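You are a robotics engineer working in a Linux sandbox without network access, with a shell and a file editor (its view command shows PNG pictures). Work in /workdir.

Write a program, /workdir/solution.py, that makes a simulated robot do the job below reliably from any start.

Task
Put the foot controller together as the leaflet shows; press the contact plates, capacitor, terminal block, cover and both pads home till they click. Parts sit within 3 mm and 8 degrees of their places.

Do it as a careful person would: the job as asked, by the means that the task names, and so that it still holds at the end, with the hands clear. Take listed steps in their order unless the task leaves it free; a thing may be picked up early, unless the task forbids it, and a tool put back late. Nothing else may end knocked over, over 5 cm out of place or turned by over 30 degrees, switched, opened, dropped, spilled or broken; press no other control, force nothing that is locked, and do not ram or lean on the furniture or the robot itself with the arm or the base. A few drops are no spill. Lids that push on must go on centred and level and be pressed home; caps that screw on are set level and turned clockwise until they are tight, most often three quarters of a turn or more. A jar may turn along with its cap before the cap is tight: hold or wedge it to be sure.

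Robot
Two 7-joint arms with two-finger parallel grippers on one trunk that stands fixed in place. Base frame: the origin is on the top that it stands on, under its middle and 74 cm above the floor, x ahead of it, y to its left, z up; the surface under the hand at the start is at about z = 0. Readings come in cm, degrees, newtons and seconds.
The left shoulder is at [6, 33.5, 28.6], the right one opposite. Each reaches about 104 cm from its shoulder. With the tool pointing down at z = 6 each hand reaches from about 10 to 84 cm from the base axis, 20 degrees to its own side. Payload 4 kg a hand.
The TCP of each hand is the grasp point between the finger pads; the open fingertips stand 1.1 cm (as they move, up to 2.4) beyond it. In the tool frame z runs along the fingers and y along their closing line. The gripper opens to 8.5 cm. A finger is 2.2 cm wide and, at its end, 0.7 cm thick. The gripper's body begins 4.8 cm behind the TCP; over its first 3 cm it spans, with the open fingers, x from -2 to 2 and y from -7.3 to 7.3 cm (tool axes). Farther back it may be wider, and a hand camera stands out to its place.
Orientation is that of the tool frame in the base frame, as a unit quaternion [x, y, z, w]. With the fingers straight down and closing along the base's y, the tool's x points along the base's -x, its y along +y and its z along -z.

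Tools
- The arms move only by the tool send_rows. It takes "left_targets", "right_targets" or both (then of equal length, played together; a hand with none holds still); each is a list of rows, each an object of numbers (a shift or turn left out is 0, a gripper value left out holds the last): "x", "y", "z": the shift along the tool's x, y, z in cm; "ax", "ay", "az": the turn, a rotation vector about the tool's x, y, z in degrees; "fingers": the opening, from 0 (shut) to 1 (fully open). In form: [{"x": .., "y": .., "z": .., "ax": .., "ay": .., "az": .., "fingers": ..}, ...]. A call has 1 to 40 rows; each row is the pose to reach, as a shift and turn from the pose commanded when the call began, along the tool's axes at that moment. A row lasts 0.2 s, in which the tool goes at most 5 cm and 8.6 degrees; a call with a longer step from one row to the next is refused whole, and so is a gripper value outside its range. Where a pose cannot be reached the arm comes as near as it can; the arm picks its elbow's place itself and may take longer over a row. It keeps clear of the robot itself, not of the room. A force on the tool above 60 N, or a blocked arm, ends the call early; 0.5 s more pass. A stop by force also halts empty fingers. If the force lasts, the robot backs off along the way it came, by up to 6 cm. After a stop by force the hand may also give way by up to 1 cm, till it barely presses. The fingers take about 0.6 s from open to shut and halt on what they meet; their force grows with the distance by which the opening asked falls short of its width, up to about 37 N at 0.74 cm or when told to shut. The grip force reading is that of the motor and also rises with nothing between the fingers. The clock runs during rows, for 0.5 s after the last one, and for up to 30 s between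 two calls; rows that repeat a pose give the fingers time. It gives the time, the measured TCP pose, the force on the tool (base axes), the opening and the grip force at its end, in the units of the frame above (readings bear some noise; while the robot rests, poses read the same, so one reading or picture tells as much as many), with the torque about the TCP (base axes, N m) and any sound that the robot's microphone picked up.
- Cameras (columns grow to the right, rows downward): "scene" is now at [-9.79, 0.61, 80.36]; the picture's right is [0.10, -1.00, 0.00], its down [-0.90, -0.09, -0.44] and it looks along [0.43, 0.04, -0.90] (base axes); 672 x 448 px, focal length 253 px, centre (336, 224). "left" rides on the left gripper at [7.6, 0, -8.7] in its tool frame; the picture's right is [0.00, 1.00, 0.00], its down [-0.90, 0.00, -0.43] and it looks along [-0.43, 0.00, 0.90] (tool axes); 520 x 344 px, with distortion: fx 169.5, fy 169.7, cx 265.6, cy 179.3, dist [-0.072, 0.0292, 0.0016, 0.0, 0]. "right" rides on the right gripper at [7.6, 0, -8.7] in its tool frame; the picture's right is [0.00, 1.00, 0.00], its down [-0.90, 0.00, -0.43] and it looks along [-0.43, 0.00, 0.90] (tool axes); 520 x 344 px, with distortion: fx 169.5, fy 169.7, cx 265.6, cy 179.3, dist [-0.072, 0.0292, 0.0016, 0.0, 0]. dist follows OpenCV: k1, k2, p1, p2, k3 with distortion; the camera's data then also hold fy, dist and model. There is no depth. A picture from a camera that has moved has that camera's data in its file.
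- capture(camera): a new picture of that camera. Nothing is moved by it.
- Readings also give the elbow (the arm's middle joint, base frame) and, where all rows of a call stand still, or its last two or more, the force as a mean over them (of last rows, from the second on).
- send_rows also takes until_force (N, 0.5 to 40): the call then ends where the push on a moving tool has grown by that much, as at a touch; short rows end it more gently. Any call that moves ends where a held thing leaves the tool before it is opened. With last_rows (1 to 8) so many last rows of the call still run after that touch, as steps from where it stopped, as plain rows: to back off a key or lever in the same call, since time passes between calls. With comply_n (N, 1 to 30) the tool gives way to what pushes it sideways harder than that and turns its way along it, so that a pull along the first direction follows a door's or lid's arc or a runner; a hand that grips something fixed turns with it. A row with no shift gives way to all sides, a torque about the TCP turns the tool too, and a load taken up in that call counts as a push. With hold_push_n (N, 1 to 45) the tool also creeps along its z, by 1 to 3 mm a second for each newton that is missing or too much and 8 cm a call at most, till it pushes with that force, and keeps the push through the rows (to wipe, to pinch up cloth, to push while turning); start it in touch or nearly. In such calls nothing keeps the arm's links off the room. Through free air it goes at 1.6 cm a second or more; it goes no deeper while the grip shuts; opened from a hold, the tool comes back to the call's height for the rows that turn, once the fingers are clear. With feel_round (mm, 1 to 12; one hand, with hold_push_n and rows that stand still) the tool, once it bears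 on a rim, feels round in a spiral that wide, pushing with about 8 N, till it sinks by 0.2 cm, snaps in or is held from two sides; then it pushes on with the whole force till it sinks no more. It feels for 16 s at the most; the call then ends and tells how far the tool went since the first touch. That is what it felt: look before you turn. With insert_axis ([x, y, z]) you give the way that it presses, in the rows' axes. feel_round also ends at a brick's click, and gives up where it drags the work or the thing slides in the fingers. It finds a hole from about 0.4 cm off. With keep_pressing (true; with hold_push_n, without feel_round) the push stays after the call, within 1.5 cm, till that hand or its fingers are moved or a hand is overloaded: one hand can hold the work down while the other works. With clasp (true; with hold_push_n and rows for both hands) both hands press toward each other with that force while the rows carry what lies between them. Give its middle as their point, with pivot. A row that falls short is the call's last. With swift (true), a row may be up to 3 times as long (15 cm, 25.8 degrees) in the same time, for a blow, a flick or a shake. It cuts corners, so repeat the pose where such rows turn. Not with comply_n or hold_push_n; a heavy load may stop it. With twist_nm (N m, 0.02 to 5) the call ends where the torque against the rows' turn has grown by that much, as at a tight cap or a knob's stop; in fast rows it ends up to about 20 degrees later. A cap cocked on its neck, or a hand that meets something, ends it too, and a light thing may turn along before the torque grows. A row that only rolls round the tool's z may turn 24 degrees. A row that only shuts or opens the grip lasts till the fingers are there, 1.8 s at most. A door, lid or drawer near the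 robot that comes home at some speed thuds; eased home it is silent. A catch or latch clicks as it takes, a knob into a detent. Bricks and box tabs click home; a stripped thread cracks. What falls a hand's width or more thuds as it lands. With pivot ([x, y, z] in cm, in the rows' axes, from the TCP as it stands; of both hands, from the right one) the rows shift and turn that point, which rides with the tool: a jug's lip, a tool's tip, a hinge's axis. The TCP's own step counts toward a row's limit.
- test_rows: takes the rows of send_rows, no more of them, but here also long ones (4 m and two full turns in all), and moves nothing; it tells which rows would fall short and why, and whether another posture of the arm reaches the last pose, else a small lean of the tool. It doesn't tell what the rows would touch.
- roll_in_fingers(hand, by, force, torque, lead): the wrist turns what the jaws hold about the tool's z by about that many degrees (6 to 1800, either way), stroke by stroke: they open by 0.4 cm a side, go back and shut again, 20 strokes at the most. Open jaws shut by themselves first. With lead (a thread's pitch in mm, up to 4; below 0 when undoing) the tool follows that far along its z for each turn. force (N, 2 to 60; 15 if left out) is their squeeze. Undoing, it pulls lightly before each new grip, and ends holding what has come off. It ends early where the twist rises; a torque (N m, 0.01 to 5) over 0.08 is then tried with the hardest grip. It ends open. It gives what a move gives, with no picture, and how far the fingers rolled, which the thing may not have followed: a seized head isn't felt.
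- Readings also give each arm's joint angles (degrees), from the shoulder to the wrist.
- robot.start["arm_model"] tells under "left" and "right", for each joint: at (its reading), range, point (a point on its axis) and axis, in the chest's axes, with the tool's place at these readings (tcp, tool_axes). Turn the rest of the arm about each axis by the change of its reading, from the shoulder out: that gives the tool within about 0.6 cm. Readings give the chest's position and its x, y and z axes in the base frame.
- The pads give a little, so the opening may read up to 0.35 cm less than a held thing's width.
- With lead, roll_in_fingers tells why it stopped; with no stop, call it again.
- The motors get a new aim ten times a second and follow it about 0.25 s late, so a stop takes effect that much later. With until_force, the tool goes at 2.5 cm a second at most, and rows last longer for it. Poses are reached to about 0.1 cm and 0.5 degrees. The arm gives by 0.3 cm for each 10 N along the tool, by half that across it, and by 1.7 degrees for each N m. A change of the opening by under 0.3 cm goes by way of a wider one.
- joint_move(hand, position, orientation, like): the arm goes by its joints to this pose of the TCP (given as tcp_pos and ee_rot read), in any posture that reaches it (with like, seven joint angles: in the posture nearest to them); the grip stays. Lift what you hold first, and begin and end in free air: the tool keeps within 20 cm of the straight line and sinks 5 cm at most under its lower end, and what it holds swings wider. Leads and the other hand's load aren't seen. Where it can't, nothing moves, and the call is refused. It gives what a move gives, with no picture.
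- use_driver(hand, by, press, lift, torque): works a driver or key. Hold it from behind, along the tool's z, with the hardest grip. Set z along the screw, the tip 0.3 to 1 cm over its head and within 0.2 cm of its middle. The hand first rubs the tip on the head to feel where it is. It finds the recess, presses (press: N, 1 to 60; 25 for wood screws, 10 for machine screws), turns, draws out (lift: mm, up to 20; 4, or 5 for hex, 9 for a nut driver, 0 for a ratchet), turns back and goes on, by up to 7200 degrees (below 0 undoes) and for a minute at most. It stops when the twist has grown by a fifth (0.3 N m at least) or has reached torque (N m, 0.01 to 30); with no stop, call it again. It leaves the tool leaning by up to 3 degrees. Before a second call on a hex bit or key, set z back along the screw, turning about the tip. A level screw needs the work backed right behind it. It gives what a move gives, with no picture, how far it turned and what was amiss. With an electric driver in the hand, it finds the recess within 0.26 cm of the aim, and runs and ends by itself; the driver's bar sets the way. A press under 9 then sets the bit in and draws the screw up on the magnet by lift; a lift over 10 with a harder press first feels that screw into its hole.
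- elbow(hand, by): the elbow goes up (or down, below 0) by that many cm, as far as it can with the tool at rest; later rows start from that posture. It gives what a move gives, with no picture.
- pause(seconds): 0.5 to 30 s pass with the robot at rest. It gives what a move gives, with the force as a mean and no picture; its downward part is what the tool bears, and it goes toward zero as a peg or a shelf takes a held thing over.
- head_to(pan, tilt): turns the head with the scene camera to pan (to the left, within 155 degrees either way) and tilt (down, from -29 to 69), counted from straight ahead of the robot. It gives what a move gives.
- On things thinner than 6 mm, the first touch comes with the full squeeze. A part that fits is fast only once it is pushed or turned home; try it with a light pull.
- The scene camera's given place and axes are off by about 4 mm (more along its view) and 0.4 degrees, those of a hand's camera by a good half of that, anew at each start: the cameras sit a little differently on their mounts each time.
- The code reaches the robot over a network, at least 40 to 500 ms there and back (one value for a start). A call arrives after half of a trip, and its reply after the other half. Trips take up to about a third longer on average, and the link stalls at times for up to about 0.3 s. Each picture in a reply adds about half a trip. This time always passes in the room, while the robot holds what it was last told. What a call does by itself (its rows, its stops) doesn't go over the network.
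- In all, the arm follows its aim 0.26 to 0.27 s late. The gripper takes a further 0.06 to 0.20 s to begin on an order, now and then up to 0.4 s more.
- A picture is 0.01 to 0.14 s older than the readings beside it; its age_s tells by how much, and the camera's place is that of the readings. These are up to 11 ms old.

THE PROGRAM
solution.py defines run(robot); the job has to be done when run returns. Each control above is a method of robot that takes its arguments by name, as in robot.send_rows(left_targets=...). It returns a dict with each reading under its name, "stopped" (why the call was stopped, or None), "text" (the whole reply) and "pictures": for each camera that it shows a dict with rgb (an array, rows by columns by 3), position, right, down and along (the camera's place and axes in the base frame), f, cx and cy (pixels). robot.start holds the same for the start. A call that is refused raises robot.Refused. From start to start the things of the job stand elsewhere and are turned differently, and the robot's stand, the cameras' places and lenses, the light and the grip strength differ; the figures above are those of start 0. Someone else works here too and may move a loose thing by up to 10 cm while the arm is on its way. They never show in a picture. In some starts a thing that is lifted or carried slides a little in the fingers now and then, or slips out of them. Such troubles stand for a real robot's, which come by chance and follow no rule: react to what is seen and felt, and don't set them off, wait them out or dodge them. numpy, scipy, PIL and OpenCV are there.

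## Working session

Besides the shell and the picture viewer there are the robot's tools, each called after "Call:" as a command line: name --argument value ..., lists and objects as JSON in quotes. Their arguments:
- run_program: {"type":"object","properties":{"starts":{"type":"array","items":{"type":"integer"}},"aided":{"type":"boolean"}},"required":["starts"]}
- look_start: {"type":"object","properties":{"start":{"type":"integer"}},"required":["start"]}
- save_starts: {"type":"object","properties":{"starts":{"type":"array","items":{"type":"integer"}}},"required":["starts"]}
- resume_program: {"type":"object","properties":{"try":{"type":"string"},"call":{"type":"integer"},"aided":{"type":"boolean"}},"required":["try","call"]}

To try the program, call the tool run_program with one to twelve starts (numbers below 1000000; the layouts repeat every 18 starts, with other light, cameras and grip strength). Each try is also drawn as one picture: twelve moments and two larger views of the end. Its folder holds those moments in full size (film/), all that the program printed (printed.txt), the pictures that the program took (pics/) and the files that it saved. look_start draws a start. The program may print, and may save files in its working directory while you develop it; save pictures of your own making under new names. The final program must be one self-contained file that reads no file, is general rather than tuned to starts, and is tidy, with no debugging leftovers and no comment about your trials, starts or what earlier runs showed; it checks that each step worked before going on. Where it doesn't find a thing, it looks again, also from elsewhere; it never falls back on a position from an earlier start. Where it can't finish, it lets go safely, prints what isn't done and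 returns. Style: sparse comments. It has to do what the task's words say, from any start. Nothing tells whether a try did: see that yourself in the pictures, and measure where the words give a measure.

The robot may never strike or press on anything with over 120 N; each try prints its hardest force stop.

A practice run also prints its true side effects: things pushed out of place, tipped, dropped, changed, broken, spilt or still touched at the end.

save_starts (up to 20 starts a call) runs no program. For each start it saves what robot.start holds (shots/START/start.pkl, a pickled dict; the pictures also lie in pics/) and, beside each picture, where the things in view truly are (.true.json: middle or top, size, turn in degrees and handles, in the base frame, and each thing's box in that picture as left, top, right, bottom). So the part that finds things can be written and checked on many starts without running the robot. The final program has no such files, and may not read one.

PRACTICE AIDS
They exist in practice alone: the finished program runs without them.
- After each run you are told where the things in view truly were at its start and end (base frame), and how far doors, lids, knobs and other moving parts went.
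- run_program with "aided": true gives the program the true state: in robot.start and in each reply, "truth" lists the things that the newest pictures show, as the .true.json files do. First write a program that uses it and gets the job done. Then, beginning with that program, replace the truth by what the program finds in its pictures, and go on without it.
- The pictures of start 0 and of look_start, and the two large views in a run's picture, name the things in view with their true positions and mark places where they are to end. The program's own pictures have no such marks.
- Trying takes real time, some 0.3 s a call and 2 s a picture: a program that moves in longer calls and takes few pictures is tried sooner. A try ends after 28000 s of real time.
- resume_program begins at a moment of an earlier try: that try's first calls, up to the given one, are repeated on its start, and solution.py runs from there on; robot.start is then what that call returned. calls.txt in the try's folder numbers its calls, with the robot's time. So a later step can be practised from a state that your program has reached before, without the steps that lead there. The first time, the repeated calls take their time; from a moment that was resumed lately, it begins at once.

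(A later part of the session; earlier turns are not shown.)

View /workdir/tmp/a.png

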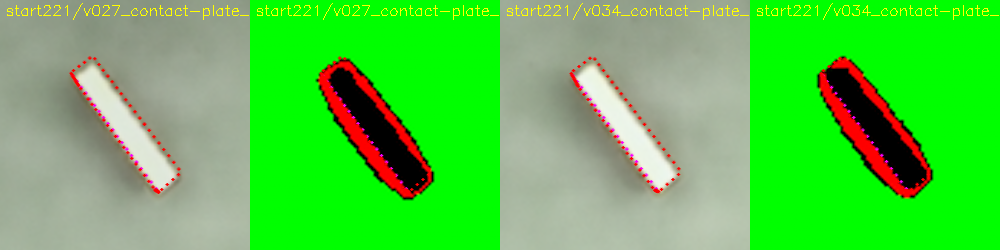

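```bash
cd /workdir && ls dev runs | head -150 && cat build.sh
```

```text
dev:
a_geo.py
b_shape.py
c_parts.py
crop.py
d_vision.py
drops.py
e1.py
e2.py
e3.py
e_arm.py
ev.sh
explore_lib.py
f_plan.py
final_v1.py
g_job.py
h_drop.py
h_slip.py
hooks.py
lib0.py
off.py
show.py
slips.py
solution_021_dbg.py
sub.py
tools.py
verify.py
z_debug.py

runs:
002_start0
003_start0
004_start0
005_start0
006_start0
007_start0
008_start1
008_start10
008_start11
008_start13
008_start16
008_start17
008_start3
008_start5
008_start8
009_start0
010_start0
011_start0
012_start1
012_start2
012_start3
012_start4
012_start5
012_start6
013_start1
014_start1
015_start10
015_start11
015_start12
015_start7
015_start8
015_start9
016_start11
016_start2
016_start6
016_start7
017_start12
017_start13
017_start14
017_start3
017_start8
017_start9
018_start13
018_start15
018_start16
018_start17
019_start18
019_start19
019_start20
019_start22
019_start23
019_start24
019_start27
019_start34
021_start21
021_start24
021_start25
021_start26
021_start27
021_start28
021_start29
021_start34
022_start30
022_start31
022_start32
022_start33
022_start35
022_start36
022_start37
022_start38
022_start39
022_start40
023_start100
023_start101
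023_start102
023_start103
023_start104
023_start105
023_start106
023_start107
023_start108
023_start109
026_start105
026_start213
026_start221
026_start231
026_start232
026_start233
#!/bin/bash
cd /workdir
cat dev/a_geo.py dev/b_shape.py dev/c_parts.py dev/d_vision.py dev/e_arm.py dev/f_plan.py dev/g_job.py > solution.py
if [ "$1" != final ]; then
  (echo; echo "HOOKS = r'''"; cat dev/hooks.py $2; echo "'''"; cat dev/z_debug.py) >> solution.py
fi
python3 -c "import solution" && wc -l solution.py
```

```bash
cd /workdir && cat dev/d_vision.py
```

```text
# ---------------------------------------------------------------- pictures

MAT_TINT = np.array([-0.145, -0.115], np.float32)
# Ranges of hue, chroma and lightness, after each picture is balanced on the bench mat.
COLOURS = {
    'mat': ((-162, -120), (0.125, 0.26), (-1.0, 0.7)),
    'black': ((-180, 180), (0, 0.16), (-9, -0.45)),
    'white': ((-180, 180), (0, 0.075), (-0.6, 9)),
    'paper': ((-180, 180), (0, 0.115), (-0.4, 9)),
    'coil': ((-180, 180), (0, 0.14), (-1.2, 9)),
    'cream': ((-105, -35), (0.045, 0.26), (-0.9, 9)),
    'wood': ((-66, -30), (0.17, 0.8), (-1.2, 9)),
    'yellow': ((-100, -66), (0.3, 9), (-9, 9)),
    'brass': ((-112, -66), (0.14, 9), (-9, 9)),
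    'red': ((-30, 30), (0.35, 9), (-9, 9)),
    'green': ((-175, -135), (0.26, 9), (-9, 9)),
    'mint': ((-175, -151), (0.18, 9), (-9, 9)),
    'blue': ((105, 165), (0.17, 9), (-9, 9)),
}


def sample(image, pixels, method=cv2.INTER_LINEAR):
    grid = pixels.astype(np.float32).reshape(len(pixels), -1, 2)
    return cv2.remap(image, grid, None, method).reshape(pixels.shape[:-1] + image.shape[2:])


def lookup(mask, pixels):
    return sample(mask.astype(np.uint8), pixels, cv2.INTER_NEAREST) > 0


def grown(mask, pixels):
    return cv2.dilate(mask.astype(np.uint8), cv2.getStructuringElement(cv2.MORPH_ELLIPSE, (2 * pixels + 1,) * 2)) > 0


def filled_hull(pixels, size):
    mask = np.zeros(size, np.uint8)
    if len(pixels):
        cv2.fillConvexPoly(mask, cv2.convexHull((pixels * 8).round().astype(np.int32)), 1, cv2.LINE_8, 3)
    return mask > 0


def mat_pixels(tint, usable):
    """The pixels of the commonest greenish tint, however warm or cool the light."""
    green, warm = -tint.mean(2), (tint[..., 0] - tint[..., 1]) / 2
    likely = usable * np.exp(-((green - 0.16) / 0.05) ** 2 - ((warm - 0.05) / 0.15) ** 2)
    ticks = np.arange(-0.5, 0.2, 0.01)
    counts = np.histogram2d(*tint.reshape(-1, 2).T, [ticks, ticks], weights=likely.ravel())[0]
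    peak = np.unravel_index(cv2.GaussianBlur(counts, (0, 0), 2).argmax(), counts.shape)
    mat = usable & (norm(tint - ticks[list(peak)] - 0.005) < 0.08)
    return mat if mat.sum() > 500 else usable


class View:
    """A picture with its camera. A hand camera's pose follows its arm's calibrated mount."""

    def __init__(self, picture, arm=None):
        self.arm, self.rgb = arm, np.asarray(picture['rgb'], np.float32)
        self.size = self.rgb.shape[:2]
        self.focal = np.array([picture['f'], picture.get('fy', picture['f'])])
        self.centre = np.array([picture['cx'], picture['cy']]) - 0.5
        self.distortion = np.array(picture.get('dist', np.zeros(5)), float)
        self.blind = np.ones(self.size, bool)
        self.blind[3:-3, 3:-3] = False
        if arm:
            self.holder = arm.pose
            self.blind[int(self.centre[1] + 0.34 * self.focal[1]):] = True
            self.blind |= grown(self.silhouette(finger_solids(arm.opening), self.holder), 2)
        else:
            self.holder = shift(*picture['position'])
            self.holder[:3, :3] = np.transpose([picture[axis] for axis in ('right', 'down', 'along')])
        self.read_colours()

    @property
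    def pose(self):
        return self.holder @ self.arm.mount if self.arm else self.holder

    def read_colours(self):
        level = np.log(cv2.GaussianBlur(self.rgb, (0, 0), 0.8) + 8)
        tint, light = level[..., ::2] - level[..., 1:2], level[..., 1]
        mat = mat_pixels(tint, ~self.blind)
        tint = tint - np.median(tint[mat], 0) + MAT_TINT
        tone = np.degrees(np.arctan2(tint[..., 1], tint[..., 0])), norm(tint), light - np.median(light[mat])
        self.masks = {name: np.all([(low <= value) & (value <= high) for value, (low, high) in zip(tone, ranges)], 0)
                      for name, ranges in COLOURS.items()}
        self.masks['glare'] = (self.rgb.max(2) > 245) & (self.rgb.min(2) > 170)
        self.rgb *= 140 / np.median(self.rgb[mat][:, 1] + 1)
        self.mat = self.coloured('mat') & ~self.masks['glare']
        soft = np.log(cv2.GaussianBlur(self.rgb, (0, 0), 0.7) + 40)
        dx, dy = (cv2.Sobel(soft, cv2.CV_32F, *order, scale=1 / 8) for order in ((1, 0), (0, 1)))
        xx, yy, xy = (dx * dx).sum(2), (dy * dy).sum(2), (dx * dy).sum(2)
        self.grain = np.dstack([xx - yy, 2 * xy]) / (xx + yy + 0.04 ** 2)[..., None]
        self.masks['coil'] &= cv2.GaussianBlur(norm(self.grain), (0, 0), 2) > 0.6

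    def coloured(self, *names):
        return np.any([self.masks[name] for name in names], 0) & ~self.blind

    def lens(self, points):
        """Pixels of points given in the camera's frame."""
        x, y = np.moveaxis(points[..., :2] / np.maximum(points[..., 2:], 0.1), -1, 0).clip(-4, 4)
        k1, k2, p1, p2, k3 = self.distortion
        r = np.minimum(x * x + y * y, 4)
        radial = 1 + r * (k1 + r * (k2 + r * k3))
        return np.stack([x * radial + 2 * p1 * x * y + p2 * (r + 2 * x * x),
                         y * radial + 2 * p2 * x * y + p1 * (r + 2 * y * y)], -1) * self.focal + self.centre

    def project(self, points):
        return self.lens(apply(inv(self.pose), points))

    def point_at(self, pixel, height):
        ideal = cv2.undistortPoints(((pixel - self.centre) / self.focal).reshape(1, 1, 2), np.eye(3), self.distortion)
        eye, ray = self.pose[:3, 3], self.pose[:3, :3] @ np.r_[ideal.ravel(), 1]
        return eye + ray * (height - eye[2]) / min(ray[2], -0.05)

    def sees(self, pixels):
        return lookup(~self.blind, pixels)

    def silhouette(self, solids, pose, origin=(0, 0), size=None):
        wires = [apply(inv(self.pose) @ pose, solid.wire) for solid in solids]
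        return np.any([filled_hull(self.lens(wire[norm(wire) < 4 * wire[:, 2]]) - origin, size or self.size)
                       for wire in wires], 0)

    def edges(self, shape, pose, others=()):
        """The shape's visible edge points, with their pixels and their normals in the picture."""
        eye = self.pose[:3, 3]
        points, tangents, outline = shape.edges_from(apply(inv(pose), eye))
        seen = np.ones(len(points), bool)
        for other, place in others:
            seen &= ~other.hides(apply(inv(place), eye), apply(inv(place) @ pose, points))
        pixels, ahead = self.project(apply(pose, [points[seen], (points + 0.05 * tangents)[seen]]))
        along = (ahead - pixels) / (norm(ahead - pixels)[:, None] + 1e-9)
        return points[seen], pixels, along[:, ::-1] * [-1, 1], outline[seen]

    def edge_offsets(self, image, pixels, normals, reach):
        """How far along each normal the image has its edge, and whether it has one."""
        steps = np.arange(-reach - 1, reach + 1.01, 0.5)
        lines = pixels[:, None] + normals[:, None] * steps[:, None]
        profile = sum(sample(image, lines + normals[:, None, ::-1] * [k, -k], cv2.INTER_CUBIC) for k in (-1, 0, 1)) / 3
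        slope = norm(profile[:, 2:] - profile[:, :-2])
        before, here, after = slope[:, :-2], slope[:, 1:-1], slope[:, 2:]
        merit = here * (here >= before) * (here > after) * np.exp(-0.5 * (steps[2:-2] / (0.6 * reach)) ** 2)
        best = np.arange(len(pixels)), merit.argmax(1)
        between = 0.25 * (before - after)[best] / np.minimum((before - 2 * here + after)[best], -1e-6)
        offsets = steps[2:-2][best[1]] + between.clip(-0.5, 0.5)
        return offsets, (merit[best] > 6) & self.sees(pixels) & self.sees(pixels + normals * offsets[:, None])

    def evidence(self, kind, others=()):
        """Per pixel: what speaks for the thing being there, for it ending there, and the direction of edges."""
        own = self.coloured(*kind.colours).astype(np.float32)
        layers = np.dstack([own - self.mat, self.mat * np.float32(0.5) - own, self.grain])
        layers[self.blind] = 0
        for shape, pose in others:
            layers[self.silhouette(shape.solids, pose), :2] = 0
        return layers

    def response(self, kind, pose, evidence, reach, others=()):
        """The scores of the thing's image as it is slid over the picture by up to reach pixels."""
        _, pixels, normals, outline = self.edges(kind.shape, pose, others)
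        if len(pixels) < 8:
            return np.zeros((2 * reach + 1,) * 2, np.float32)
        origin = np.floor(pixels.min(0)).astype(int) - 7
        width, height = np.ceil(pixels.max(0)).astype(int) + 8 - origin
        inside = self.silhouette(kind.shape.solids, pose, origin, (height, width))
        ring = grown(inside, 6) & ~grown(inside, 2)
        if others:
            inside &= grown(filled_hull(pixels - origin, inside.shape), 1)
        stencil = np.zeros((height, width, 4), np.float32)
        stencil[..., 0], stencil[..., 1] = 0.5 * inside / max(inside.sum(), 1), 0.25 * ring / max(ring.sum(), 1)
        (nx, ny), weights = normals.T, np.where(outline, 1, 0.5)
        columns, rows = (pixels - origin).round().astype(int).T
        for layer, direction in ((2, nx * nx - ny * ny), (3, 2 * nx * ny)):
            np.add.at(stencil[..., layer], (rows, columns), 0.5 * direction * weights / weights.sum())
        window = cv2.warpAffine(evidence, np.c_[np.eye(2), reach - origin], (width + 2 * reach, height + 2 * reach),
                                flags=cv2.INTER_NEAREST)
        return cv2.matchTemplate(window, stencil, cv2.TM_CCORR)

    def match(self, kind, pose, evidence, reach=0):
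        _, score, _, spot = cv2.minMaxLoc(self.response(kind, pose, evidence, reach))
        if reach:
            middle = kind.middle(pose)
            pose = shift(*self.point_at(self.project(middle) + spot - reach, middle[2]) - middle) @ pose
        return score, pose

    def blobs(self, kind, evidence, centre, radius, count):
        """Places within radius of centre where a patch has about the thing's colour and size."""
        shape = kind.shape
        cell = max(0.25, shape.radius / 12)
        ticks = np.arange(-radius - 2 * shape.radius, radius + 2 * shape.radius, cell)
        grid = np.dstack(np.meshgrid(ticks + centre[0], ticks + centre[1], min(shape.middle[2], 8)))
        plan = sample(evidence[..., 0].clip(0), self.project(grid))
        span = int(1.3 * shape.radius / cell) + 4
        distance = norm(np.dstack(np.mgrid[-span:span + 1, -span:span + 1])) * cell
        core = distance < np.sqrt(np.prod(np.ptp(shape.corners[:, :2], axis=0)) / np.pi)
        ring = (distance > 1.3 * shape.radius) & (distance <= span * cell)
        response = cv2.filter2D(plan, -1, core / core.sum() - ring / ring.sum())
        response[norm(grid[..., :2] - centre[:2]) > radius] = 0
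        places = []
        while len(places) < count and response.max() > 0.15:
            places.append(grid[np.unravel_index(response.argmax(), response.shape)])
            response[norm(grid - places[-1]) < 1.2 * shape.radius] = 0
        return places


def align(shape, views, placed, spread, reaches, others=(), rough=False):
    """Fits the parameters of placed(parameters, view), a pose, so that the shape's edges meet the pictures'.
    A rough fit heeds only the outline against the mat."""
    spread = np.array(spread, float)
    values, probes = np.zeros(len(spread)), np.diag(spread * 0.01)
    for reach in reaches:
        slopes, errors = [np.zeros((0, len(spread)))], [np.zeros(0)]
        for view in views:
            points, pixels, normals, _ = view.edges(shape, placed(values, view), others)
            if len(points):
                image = cv2.blur(np.dstack([view.mat * np.float32(50)] * 3), (3, 3)) if rough else view.rgb
                offsets, found = view.edge_offsets(image, pixels, normals, reach)
                if rough:
                    found &= lookup(grown(~view.silhouette(shape.solids, placed(values, view)), 2), pixels)
                moved = view.project(np.array([apply(placed(values + probe, view), points) for probe in probes]))
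                slopes.append(100 * np.sum((moved - pixels) * normals, 2).T[found])
                errors.append(offsets[found])
        slopes, errors, step = np.vstack(slopes), np.concatenate(errors), np.zeros(len(spread))
        for scale in np.geomspace(reach / 2, 0.4, 6):
            weighted = slopes.T / (1 + ((errors - slopes @ step) / scale) ** 2)
            step = np.linalg.solve(weighted @ slopes + np.eye(len(spread)), weighted @ errors - values / spread)
        values = values + step * spread
    return values


ON_BENCH = (0.5, 0.5, 1e-6, 1e-6, 1e-6, 10)
ANYHOW = (0.5, 0.5, 0.5, 8, 8, 8)
SLIDING = (1e-6, 1e-6, 0.4, 1e-6, 1e-6, 1e-6)


def refine(kind, pose, views, spread=ON_BENCH, axes=np.eye(4), reaches=(4, 3, 2, 1.5, 1.5), others=()):
    """The pose fitted to the pictures; spread tells how freely it shifts along and turns about the axes."""
    pivot = axes.copy()
    pivot[:3, 3] = kind.middle(pose)
    local = inv(pivot) @ pose

    def placed(values, _=None):
        return pivot @ shift(*values[:3]) @ turn(*values[3:]) @ local

    return placed(align(kind.shape, views, placed, spread, reaches, others))


def support(kind, pose, view, others=()):
    """How well the picture's edges and colours bear out as much of the thing as is in sight, up to 1."""
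    _, pixels, normals, outline = view.edges(kind.shape, pose, others)
    inside = view.silhouette(kind.shape.solids, pose) & ~view.blind
    if len(pixels) < 8 or not inside.any():
        return 0.0
    (nx, ny), weights = normals.T, np.where(outline, 1, 0.5) * view.sees(pixels)
    agreement = np.sum(sample(view.grain, pixels) * np.c_[nx * nx - ny * ny, 2 * nx * ny], 1)
    return float(agreement @ weights / max(weights.sum(), 8) + view.coloured(*kind.colours)[inside].mean()) / 2


def seek(view, kind, centre, radius, rests=None, others=(), count=8):
    """Scores and poses of what looks like the thing within radius of centre, the best first."""
    evidence, found = view.evidence(kind, others), []

    def best_turn(pose, angles, reach):
        pivot = shift(*kind.middle(pose))
        return max((view.match(kind, pivot @ turn(z=angle) @ inv(pivot) @ pose, evidence, reach) for angle in angles),
                   key=first)[1]

    for place in view.blobs(kind, evidence, centre, radius, count):
        reach = int(0.6 * kind.shape.radius * view.focal[0] / norm(place - view.pose[:3, 3])) + 4
        for rest in rests or kind.stands:
            middle = kind.middle(rest)
            sweep = (kind.period or 1) if rest[2, 2] > 0.9 else 360
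            pose = shift(*view.point_at(view.project(place), middle[2]) - middle) @ rest
            pose = best_turn(pose, range(0, sweep, 10), reach)
            pose = best_turn(pose, [end + fine for end in range(0, sweep, 180) for fine in range(-6, 7, 2)], reach)
            found.append(view.match(kind, refine(kind, pose, [view]), evidence))
    return sorted(found, key=first, reverse=True)


def attitudes(kind):
    """Turns that cover the ways the thing may have come to lie."""
    for lean in range(0, 91 if kind.flips else 181, 15) if kind.tumbles else range(0, 41, 10):
        for heading in np.linspace(0, 360, int(18 * np.sin(np.radians(lean))) + 1, endpoint=False):
            for spin in range(0, kind.period or 1, 20):
                yield turn(z=heading) @ turn(x=lean) @ turn(z=spin - heading)


def rated(views, kind, pose, evidence, solid):
    """The pose refined and let down if it floats, and its score, which is less if it is sunk in something."""
    body, falls = np.vstack([kind.shape.points, (kind.shape.points + kind.shape.middle) / 2]), np.arange(0, 7, 0.1)

    def sunk(points):
        return np.minimum(gaps(points, 0, solid), points[..., 2]) < -0.15

    pose = refine(kind, pose, views, ANYHOW, others=solid)
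    struck = sunk(apply(pose, body) - falls[:, None, None] * UP)
    fall = falls[(struck & ~struck[0]).any(1).argmax()] - 0.2
    if fall > 0.35:
        pose = refine(kind, shift(z=-fall) @ pose, views, others=solid)
    seen = np.mean([view.response(kind, pose, layers, 0, solid) for view, layers in zip(views, evidence)])
    return seen - sunk(apply(pose, body)).mean(), pose


def seek_anyhow(views, kind, place, evidence, solid):
    """The best score and pose of the thing near a place, lying any way up, in pictures from several sides."""
    grid = place + np.moveaxis(np.mgrid[-2.4:2.5:0.2, -2.4:2.5:0.2, -1.8:1.9:0.2], 0, -1)
    slides = [view.project(grid) - view.project(place) + 40 for view in views]
    buried = np.minimum(gaps(grid, 0, solid), grid[..., 2]) < min(kind.shape.size.min() / 2, 0.7) - 0.3

    def best_place(attitude):
        centred = attitude @ shift(*-kind.shape.middle)
        scores = sum(sample(cv2.dilate(view.response(kind, shift(*place) @ centred, layers, 40), None), pixels)
                     for view, layers, pixels in zip(views, evidence, slides)) - buried
        return scores.max(), attitude, shift(*grid[np.unravel_index(scores.argmax(), scores.shape)]) @ centred

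    found = []
    for best in sorted(map(best_place, attitudes(kind)), key=first)[-4:]:
        for angle in (8, 8, 4, 4, 2):
            best = max([best, *[best_place(turn(*angle * axis) @ best[1]) for axis in (*np.eye(3), *-np.eye(3))]], key=first)
        found.append(rated(views, kind, best[2], evidence, solid))
    return max(found, key=first)


def likely_places(views, kind, centre, evidence, count=2):
    """Points near centre at which all the pictures show the thing's colour."""
    grid = np.moveaxis(np.mgrid[-10:10:0.4, -10:10:0.4, 0.6:6.5:0.4], 0, -1) + [*centre[:2], 0]
    votes = np.min([sample(cv2.GaussianBlur(layers[..., 0].clip(0), (0, 0), 4 * kind.shape.radius), view.project(grid))
                    for view, layers in zip(views, evidence)], 0)
    for _ in range(count):
        if votes.max() > 0.1:
            place = grid[np.unravel_index(votes.argmax(), votes.shape)]
            votes[norm(grid - place) < kind.shape.radius + 2] = 0
            yield place


def likeliest_twin(kind, pose, before):
    """Of the poses that look alike, one that is level where it can be and has toppled least since before."""
    if kind is ROD:
        return kind.rolled(pose, bearing([pose[2, 2], -pose[2, 1]]))
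    away = turn(z=bearing(kind.middle(pose) - kind.middle(before)))[:3, 0]
    if kind.flips and pose[:3, 2] @ (before[:3, 2] + 0.3 * away) < 0:
        pose = kind.rolled(pose)
    return pose if kind.period else pose @ turn(z=bearing([pose[2, 1], -pose[2, 0]]))


def settled(kind, pose, views, solid):
    """The pose, made exact if the thing rests on the bench."""
    for rest in kind.stands + kind.rests:
        up, middle = pose[:3, :3] @ rest[2, :3], kind.middle(pose)
        if up[2] > 0.97 and abs(middle[2] - kind.middle(rest)[2]) < 0.25:
            level = shift(*middle[:2], kind.middle(rest)[2]) @ turn(*swing(up, UP)) @ shift(*-middle) @ pose
            return refine(kind, level, views, others=solid)
    return pose


def make_out(views, kind, guess, alike, solid):
    """The best score and pose of a thing that may lie any way up, on anything, near the guess."""
    evidence, centre = [view.evidence(kind, alike) for view in views], kind.middle(guess)
    score, pose = rated(views, kind, guess, evidence, solid)
    for place in [*likely_places(views, kind, centre, evidence), np.r_[centre[:2], 3]]:
        if score < 0.85:
            score, pose = max((score, pose), seek_anyhow(views, kind, place, evidence, solid), key=first)
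    return score, settled(kind, likeliest_twin(kind, pose, guess), views, solid)


def find_leaflet(views, base):
    """The leaflet's pose, from the long straight edge beside the base where the mat gives way to paper."""
    x, y = np.meshgrid(np.arange(-25, 25.1, 0.25), np.arange(-2, 2.1, 0.25))
    stencil = np.where((np.abs(x) < 21) & (y > 0), 1.0, -1.0) * (y != 0) / x.size
    grid = np.dstack(np.meshgrid(np.arange(-45, 45, 0.25), np.arange(8, 45, 0.25), 0))
    found = []
    for side, skew in itertools.product((0, 180), range(-15, 16)):
        frame = base @ turn(z=side + skew)
        seen = sum(sample(np.dstack([view.coloured(*LEAFLET.colours), view.mat, ~view.blind]).astype(np.float32),
                          view.project(apply(frame, grid))) for view in views)
        plan = (seen[..., 0] - seen[..., 1]) / np.maximum(seen[..., 2], 1)
        _, score, _, (column, row) = cv2.minMaxLoc(cv2.matchTemplate(plan, stencil.astype(np.float32), cv2.TM_CCORR))
        found.append((score, frame @ shift(*grid[row, column] + [25, 2 + 9.7, 0])))
    score, pose = max(found, key=first)
    return pose if score > 0.35 else None


def orient_base(view, rough):
    """The base's pose in a hand camera's picture, its ends told apart by the yellow and blue sockets."""
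    for score, pose in seek(view, BASE, rough[:3, 3], 6, count=1):
        for end in BASE.twins(pose):
            marks = [lookup(grown(view.coloured(colour), 3), view.project(apply(end, [[POST, y, 0.7]])))
                     for colour, y in (('yellow', SOCKET), ('blue', -SOCKET))]
            if score > 0.5 and np.any(marks):
                return refine(BASE, end, [view])
    raise Trouble('the base is not where it seemed to be')
```

```bash
cd /workdir && cat dev/g_job.py
```

```text
# ---------------------------------------------------------------- the job

ATTEMPTS = 12
SETBACKS = (Trouble, ValueError, cv2.error)
PARKED = (40, 0, 35)
SURVEY_AIM = (4.0, 0, 17.0)
NEAR_SWEEP, WIDE_SWEEP = ((-22, 0, 22), (-11, 11)), ((-30, -10, 10, 30), (-17, 0, 17))
SURE = 0.68
KIT_EXTENT = (36, 26)
NUDGES = [(0, 0), (0, 0), (0.13, 0), (-0.13, 0), (0, 0.13), (0, -0.13), (0.26, 0), (-0.26, 0),
          *[(0.13 * a, 0.13 * b) for a, b in SIGNS]]


class Job:
    def __init__(self, robot):
        self.link = Link(robot)
        self.arms = [Arm(self.link, hand) for hand in HANDS]
        self.parts = [Part(*step) for step in STEPS]
        self.room = Room(self.arms, self.parts)
        self.arm = None
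        self.base_views, self.bench_views = [], []

    # Moving and looking

    def choices(self):
        """The arms, each with the cost of changing over to it."""
        return [(arm, 0.5 * (arm is not self.arm) + 1.0 * (not arm.calibrated)) for arm in self.arms]

    def use(self, arm):
        if arm is not self.arm:
            self.park(self.arms[1 - self.arms.index(arm)])
            self.arm = arm
        if arm.tangled():
            self.park(arm)
            arm.untangle()
        if not arm.calibrated:
            arm.calibrated = True
            try:
                self.calibrate()
            except Trouble:
                arm.calibrated = False
                raise

    def park(self, arm):
        """Lifts the arm away from the work, but no farther back than the leaflets' ridge."""
        room, spheres = self.room, hand_spheres(arm.opening)
        poses = [flat(*arm.shoulder[:2], angle) @ tool_at(*PARKED, 180) for angle in range(-60, 61, 10)]
        ridge = room.base if room.leaflet is None else room.leaflet
        side = np.sign(apply(inv(ridge), [0, 0, 0])[1])
        pose = max(poses, key=lambda p: gap(p, room.base)[0] + 10 * min(side * (inv(ridge) @ p)[1, 3] - 3, 0))
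        arm.follow(room.route(arm, arm.aim, pose, spheres))

    def look(self, point, aim, heading=None, arms=None):
        for _, arm, pose in lookouts(self.room, arms or self.choices(), point, aim, heading)[:12]:
            self.use(arm)
            poses = self.room.route(arm, arm.aim, pose, hand_spheres(WIDE))
            if arm.can_follow(poses):
                arm.follow(poses, WIDE)
                view = arm.view()
                if self.room.clutter is not None:
                    self.room.carve(view)
                return view
        raise Trouble('no hand can look there')

    def head_view(self):
        return View(self.link.call('capture', camera='scene')['pictures']['scene'])

    def head_views(self):
        yield View(self.link.robot.start['pictures']['scene'])
        for arm in self.arms:
            start = arm.coordinates(arm.aim)
            drawn_in = flat(*arm.shoulder[:2], bearing(arm.wrist(arm.aim))) @ shift(*PARKED)
            arm.follow(arm.path([start, np.r_[start[:2], PARKED[2], start[3:]], np.r_[drawn_in[:3, 3], start[3:]]]))
        for pan in (0, 45, -45):
            self.link.call('head_to', pan=pan, tilt=55)
            yield self.head_view()

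    def find_base(self):
        for view in self.head_views():
            for score, pose in seek(view, BASE, np.array([35, 0]), 75)[:1]:
                if score > 0.55:
                    self.room.base, self.room.leaflet = pose, find_leaflet([view], pose)
                    return self.use(min(self.arms, key=lambda arm: abs(norm(pose[:2, 3] - arm.shoulder[:2]) - 48)))
        raise Trouble('the base is nowhere to be seen')

    def calibrate(self):
        """Looks at the base from four sides to tell its pose and how the hand's camera sits on its mount."""
        arm, room = self.arm, self.room
        outward, only = bearing(room.base[:3, 3] - arm.shoulder), [(arm, 0)]
        views = [self.look(room.base[:3, 3], SURVEY_AIM, outward + 45, only)]
        if not self.base_views:
            room.base = orient_base(views[0], room.base)
        for roll, x in ((45, -3), (135, 3), (225, -3), (315, 3)):
            views.append(self.look(apply(room.base, [x, 0, 1]), (4, 0, 7), outward + roll, only))
        self.fit_mounts(views)

    def fit_mounts(self, views):
        self.base_views += views
        base, arms = self.room.base, self.arms
        seated = [(part.kind.shape, part.pose) for part in self.parts if part.seated]

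        def mount(values, arm):
            own = values[3 + 6 * arms.index(arm):]
            return arm.mount @ shift(*own[:3]) @ turn(*own[3:6])

        def placed(values, view):
            return view.pose @ inv(view.holder @ mount(values, view.arm)) @ base @ flat(*values[:3])

        spread = [0.5, 0.5, 2] + [0.2, 0.2, 0.2, 0.3, 0.3, 0.3] * 2
        for rough, reaches in ((True, (14, 8, 4)), (False, (2.5, 2, 2, 1.5, 1.5))):
            fitted = align(BASE.shape, self.base_views, placed, spread, reaches, seated, rough)
            base = self.room.base = base @ flat(*fitted[:3])
            for arm in arms:
                arm.mount = mount(fitted, arm)

    def survey(self, columns, rows):
        """Takes pictures of the bench around the base."""
        views = self.bench_views = []
        for i, x in enumerate(columns):
            for y in rows[::(-1) ** i]:
                try:
                    views.append(self.look(apply(self.room.base, [x, y, 0]), SURVEY_AIM,
                                           arms=[(arm, 5 * bias) for arm, bias in self.choices()]))
                except Trouble as trouble:
                    print(f'Survey: {trouble}.')

    def sightings(self, part, least=0.5):
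        """Poses of what may be the part, judged by every survey picture that should show it, the best first."""
        kind, others, found = part.kind, self.room.things(part), []
        rests, views = kind.stands + kind.tumbles * part.astray, self.bench_views
        evidence = [view.evidence(kind, others) for view in views]
        for view in views:
            for _, pose in seek(view, kind, apply(view.holder, SURVEY_AIM), 21, rests, others):
                middle = kind.middle(pose)
                beyond = (np.abs(apply(inv(self.room.base), middle)[:2]) - KIT_EXTENT).max()
                scores = [other.match(kind, pose, layers, 1)[0] for other, layers in zip(views, evidence)
                          if other is view or norm(middle - other.pose[:3, 3]) < 36
                          and other.sees(other.project(apply(pose, kind.shape.corners))).all()]
                if beyond < 8:
                    found.append(((max(scores) + np.mean(scores)) / 2 - 0.02 * max(beyond, 0), pose))
        while found and max(found, key=first)[0] > least:
            best = max(found, key=first)[1]
            found = [(score, pose) for score, pose in found if gap(pose, best)[0] > 3]
            yield best

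    def take_stock(self):
        """Gives each loose part the best place that the pictures offer, the large parts first."""
        loose = sorted((part for part in self.parts if not part.seated), key=lambda part: -part.kind.shape.radius)
        for part in loose:
            part.pose = None
        for part in loose:
            part.pose = next(self.sightings(part), None)

    def prepare(self):
        for arm in self.arms:
            arm.unwind()
        self.find_base()
        self.survey(*NEAR_SWEEP)
        self.fit_mounts(self.bench_views)
        leaflet = find_leaflet(self.bench_views, self.room.base)
        self.room.leaflet = self.room.leaflet if leaflet is None else leaflet
        self.take_stock()
        self.room.chart(self.base_views + [self.head_view()])

    # Finding a part

    def close_look(self, part):
        """Looks for the part where it is thought to stand, and follows it if it has been moved."""
        kind = part.kind
        for _ in range(3):
            point, arms, heading = kind.middle(part.pose), self.choices(), None
            for plan in plans(self.room, arms, part, fitting_grips(part))[:1]:
                arms = [(arm, 10 * (arm is not plan.arm)) for arm in self.arms]
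                heading = plan.arm.coordinates(plan.grip.tool)[5]
            view = self.look(point, (6.5, 0, max(6, kind.shape.radius + 2)), heading, arms)
            score, pose = max(seek(view, kind, point, 13, kind.stands, self.room.things(part)), key=first, default=(0, None))
            if score < 0.5:
                break
            part.pose = pose
            if norm(kind.middle(pose) - point) < 2:
                return score, pose, [view]
        return 0.0, None, []

    def study(self, part):
        """Looks from three sides for a part that may have fallen or been knocked."""
        kind, point = part.kind, part.kind.middle(part.pose)
        arm = min(self.choices(), key=lambda pair: 12 * pair[1] + abs(norm((point - pair[0].shoulder)[:2]) - 50))[0]
        aim, outward = (1, 0, max(8, kind.shape.radius + 5)), bearing(point - arm.shoulder)
        views = [self.look(point, aim, outward + roll, [(arm, 0)]) for roll in (60, 180, 300)]
        return *make_out(views, kind, part.pose, *self.room.surroundings(part)), views

    def locate(self, part):
        """Finds the part where it was last seen or else by ever wider surveys; gives the pictures that show it."""
        found, guesses = [(0.0, None, [])], [] if part.pose is None else [part.pose]
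        for sweep, enough in ((None, SURE), (NEAR_SWEEP, 0.5), (WIDE_SWEEP, 0.38)):
            if sweep:
                self.survey(*sweep)
                if sweep is WIDE_SWEEP:
                    part.astray = True
                    self.take_stock()
                guesses = itertools.islice(self.sightings(part, 0.4), 4)
            for part.pose in guesses:
                with suppress(Trouble):
                    score, pose, views = self.study(part) if part.astray else self.close_look(part)
                    found.append((score - 0.1 * bool(sweep), pose, views))
                    if score > SURE:
                        break
            score, part.pose, views = max(found, key=first)
            if score > enough:
                return views
        part.pose = None
        raise Trouble('it is nowhere to be seen')

    # Handling a part

    def choose(self, part):
        """The easiest plan that has not failed before and that the arm can follow from end to end."""
        room = self.room
        for plan in all_plans(room, self.choices(), part):
            arm, tool = plan.arm, plan.grip.tool
            if any(np.less(gap(tool, miss), (1, 12)).all() for miss in part.misses):
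                continue
            self.use(arm)
            held, above = inv(tool) @ part.pose, approach(tool, HOVER)
            final, spheres = plan.goal @ inv(held), loaded(part.kind, held, plan.grip.pinch.width)
            if arm.can_follow(room.route(arm, arm.aim, above, hand_spheres(WIDE)) + [tool] * 3
                              + room.route(arm, above, approach(final, HOVER), spheres, part) + [final]):
                return plan
        raise Trouble('no hand can take it')

    def pick(self, part, grip, views):
        arm, kind, others = self.arm, part.kind, self.room.things(part)
        arm.follow(self.room.route(arm, arm.aim, approach(grip.tool, HOVER), hand_spheres(WIDE)), grip.opening)
        latest = arm.view()
        pose = part.pose if part.astray else refine(kind, part.pose, [*views, latest], others=others)
        if support(kind, pose, latest, others) < (0.15 if part.astray else 0.35):
            raise Trouble('it is not where it was')
        tool = (pose @ inv(part.pose) if kind.period else shift(*(pose - part.pose)[:3, 3])) @ grip.tool
        part.pose, part.astray = pose, True
        part.misses.append(tool)
        if arm.probe(approach(tool, HOVER - 0.5), tool, 6, 0.5) and gap(arm.pose, tool)[0] > 0.35:
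            raise Trouble('the fingers met something')
        arm.fingers(0)
        if abs(arm.opening - grip.pinch.width) > 0.35:
            raise Trouble('the fingers missed it')
        part.held, part.width, part.misses = squared(kind, grip.pinch, inv(arm.pose) @ pose), grip.pinch.width, []

    def holds(self, part):
        return part.held is not None and abs(self.arm.opening - part.width) < 0.35

    def carry(self, part, goal, height):
        arm, hover = self.arm, shift(z=height) @ goal @ inv(part.held)
        lift = [shift(z=share * HOVER) @ arm.aim for share in (0.1, 0.4, 1)]
        arm.follow(lift + self.room.route(arm, lift[-1], hover, loaded(part.kind, part.held, part.width), part))
        if not self.holds(part):
            raise Trouble('it slipped out')

    def check_slide(self, part):
        """Sees how far the part has slid down in the fingers."""
        view, kind = self.arm.view(), part.kind
        pose = self.arm.pose @ part.held
        fits = [refine(kind, shift(z=-depth) @ pose, [view], SLIDING) for depth in (0, 0.3, 0.6, 0.9)]
        score, seen = max(((support(kind, fit, view), fit) for fit in fits), key=first)
        slid = (pose - seen)[2, 3] - 0.1
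        if score > 0.7 and slid > 0.15:
            part.held = inv(self.arm.pose) @ shift(z=-slid) @ pose

    def insert(self, part, seat):
        """Lowers the part onto its seat, trying a little to each side where it catches."""
        arm, kind, catches = self.arm, part.kind, self.link.catches
        for count, nudge in enumerate(NUDGES):
            tool = seat @ inv(part.held)
            target = shift(*apply(turn(z=arm.coordinates(tool)[5]), [*nudge, 0])) @ tool
            arm.probe(shift(z=part.entry + 0.5) @ target, shift(z=-1.0) @ target, 10 if kind.clicks else 3)
            if self.link.catches > catches:
                return
            if not self.holds(part):
                raise Trouble('it slipped out')
            if (arm.pose - tool)[2, 3] < (0.2 if kind.clicks else part.entry / 2):
                return
            arm.follow([shift(z=part.entry + 0.9) @ target])
            if count == 1:
                self.check_slide(part)
        if part.maybe_inverted:
            part.held = kind.rolled(part.held)
        raise Trouble('it does not go in')

    def set_down(self, part, goal):
        self.carry(part, goal, 1.2)
        tool = goal @ inv(part.held)
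        self.arm.probe(shift(z=1) @ tool, shift(z=-1) @ tool, 3)
        self.release(part, goal)

    def release(self, part, pose):
        arm = self.arm
        part.held, part.pose = None, pose
        arm.fingers(arm.opening + 0.8)
        arm.follow([approach(arm.aim, share * (HOVER + 1)) for share in (0.1, 0.4, 1)])

    def press(self, part):
        """Pushes on the top of a part with the shut fingers."""
        arm, room, spheres = self.arm, self.room, hand_spheres(0)
        top = apply(room.base @ part.place, [*part.kind.hold[:2], part.kind.shape.size[2] + tip_reach(0)])
        hover = min((shift(z=3) @ tool_at(*top, yaw) for yaw in range(0, 360, 15)),
                    key=lambda pose: pose_cost(room, arm, pose, spheres) + gap(pose, arm.aim)[1] / 90)
        arm.follow(room.route(arm, arm.aim, hover, spheres), 0)
        arm.probe(shift(z=-0.5) @ hover, shift(z=-5) @ hover, 16)
        arm.follow([blend(arm.aim, hover, share) for share in (0.3, 1)])

    def clicking(self, part):
        """The parts up to this one that have a catch."""
        return [each for each in self.parts[:self.parts.index(part) + 1] if each.kind.clicks]

    def secure(self, part):
        """Presses on the parts with a catch, the latest first, till all their catches hold."""
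        clicking = self.clicking(part)
        for each in reversed(clicking):
            if self.link.catches < len(clicking):
                self.press(each)
            if each.kind in (COVER, HEEL):
                break
        if self.link.catches < len(clicking):
            if part.maybe_inverted:
                part.pose = part.kind.rolled(part.pose)
            raise Trouble('a catch does not hold')

    def inspect(self, part):
        """Makes sure from two sides that the part sits in its place."""
        kind, seat, others = part.kind, part.pose, self.room.things(part)
        views = [self.look(kind.middle(seat), aim, arms=[(self.arm, 0)]) for aim in ((1, 0, 6), (10, 0, 6))]
        pose = refine(kind, seat, views, ANYHOW, others=others)
        seen = np.mean([support(kind, pose, view, others) for view in views]) > 0.5
        if not seen or kind.offset(pose, seat) > 0.35:
            raise Trouble('it does not sit in its place')

    def fell_home(self, part):
        """Tells whether the part has dropped into its seat or into that of its twin."""
        kind, base = part.kind, self.room.base
        offset, twin, seat = min(((kind.offset(part.pose, base @ each.place), each, base @ each.place)
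                                  for each in self.parts if each.kind is kind and not each.seated), key=first)
        if self.link.catches >= len(self.clicking(part)) if kind.clicks else offset < 0.25 and kind is not BLOCK:
            part.place, twin.place, part.pose = twin.place, part.place, seat
            return True
        return False

    def put_in(self, part, seat):
        self.carry(part, seat, part.entry + 0.9)
        self.insert(part, seat)
        self.release(part, seat)
        self.secure(part)
        if not part.kind.clicks:
            self.inspect(part)

    def fit(self, part):
        views = self.locate(part)
        if not self.fell_home(part):
            plan = self.choose(part)
            self.pick(part, plan.grip, views)
            if part.kind.clicks and self.fell_home(part):
                self.release(part, part.pose)
            elif not plan.grip.fitting:
                return self.set_down(part, plan.goal)
            else:
                self.put_in(part, plan.goal)
        part.seated = True

    def let_go(self, part):
        """Frees the hand: what it still holds is set down on the mat."""
        arm, room = self.arm, self.room
        self.link.call('pause', seconds=1)
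        if self.holds(part):
            with suppress(Trouble):
                for _, goal in lay_bys(room, arm, part, part.held, part.width, list(room.free_spots(part)))[:1]:
                    return self.set_down(part, goal)
        if self.holds(part):
            with suppress(Trouble):
                arm.probe(arm.aim, shift(z=-arm.aim[2, 3]) @ arm.aim, 3)
        if part.held is not None:
            part.pose = part.kind.resting(arm.pose @ part.held)
            part.maybe_inverted = part.kind.clicks and part.kind.flips
        self.release(part, part.pose)

    def assemble(self):
        try:
            self.prepare()
        except SETBACKS as trouble:
            print(f'Looking again: {trouble}.')
            self.prepare()
        for part in self.parts:
            for _ in range(ATTEMPTS):
                try:
                    self.fit(part)
                except SETBACKS as trouble:
                    print(f'The {part.kind.name}: {trouble}.')
                    with suppress(Trouble):
                        self.let_go(part)
                if part.seated or part.pose is None:
                    break
            if not part.seated:
                raise Trouble(f'the {part.kind.name} could not be fitted')


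def run(robot):
    job = Job(robot)
    try:
        job.assemble()
        print('The foot controller is assembled.')
    except SETBACKS as trouble:
        print(f'Stopped: {trouble}. Not fitted: {", ".join(part.kind.name for part in job.parts if not part.seated)}.')
    if job.arm:
        with suppress(Trouble):
            job.park(job.arm)
```

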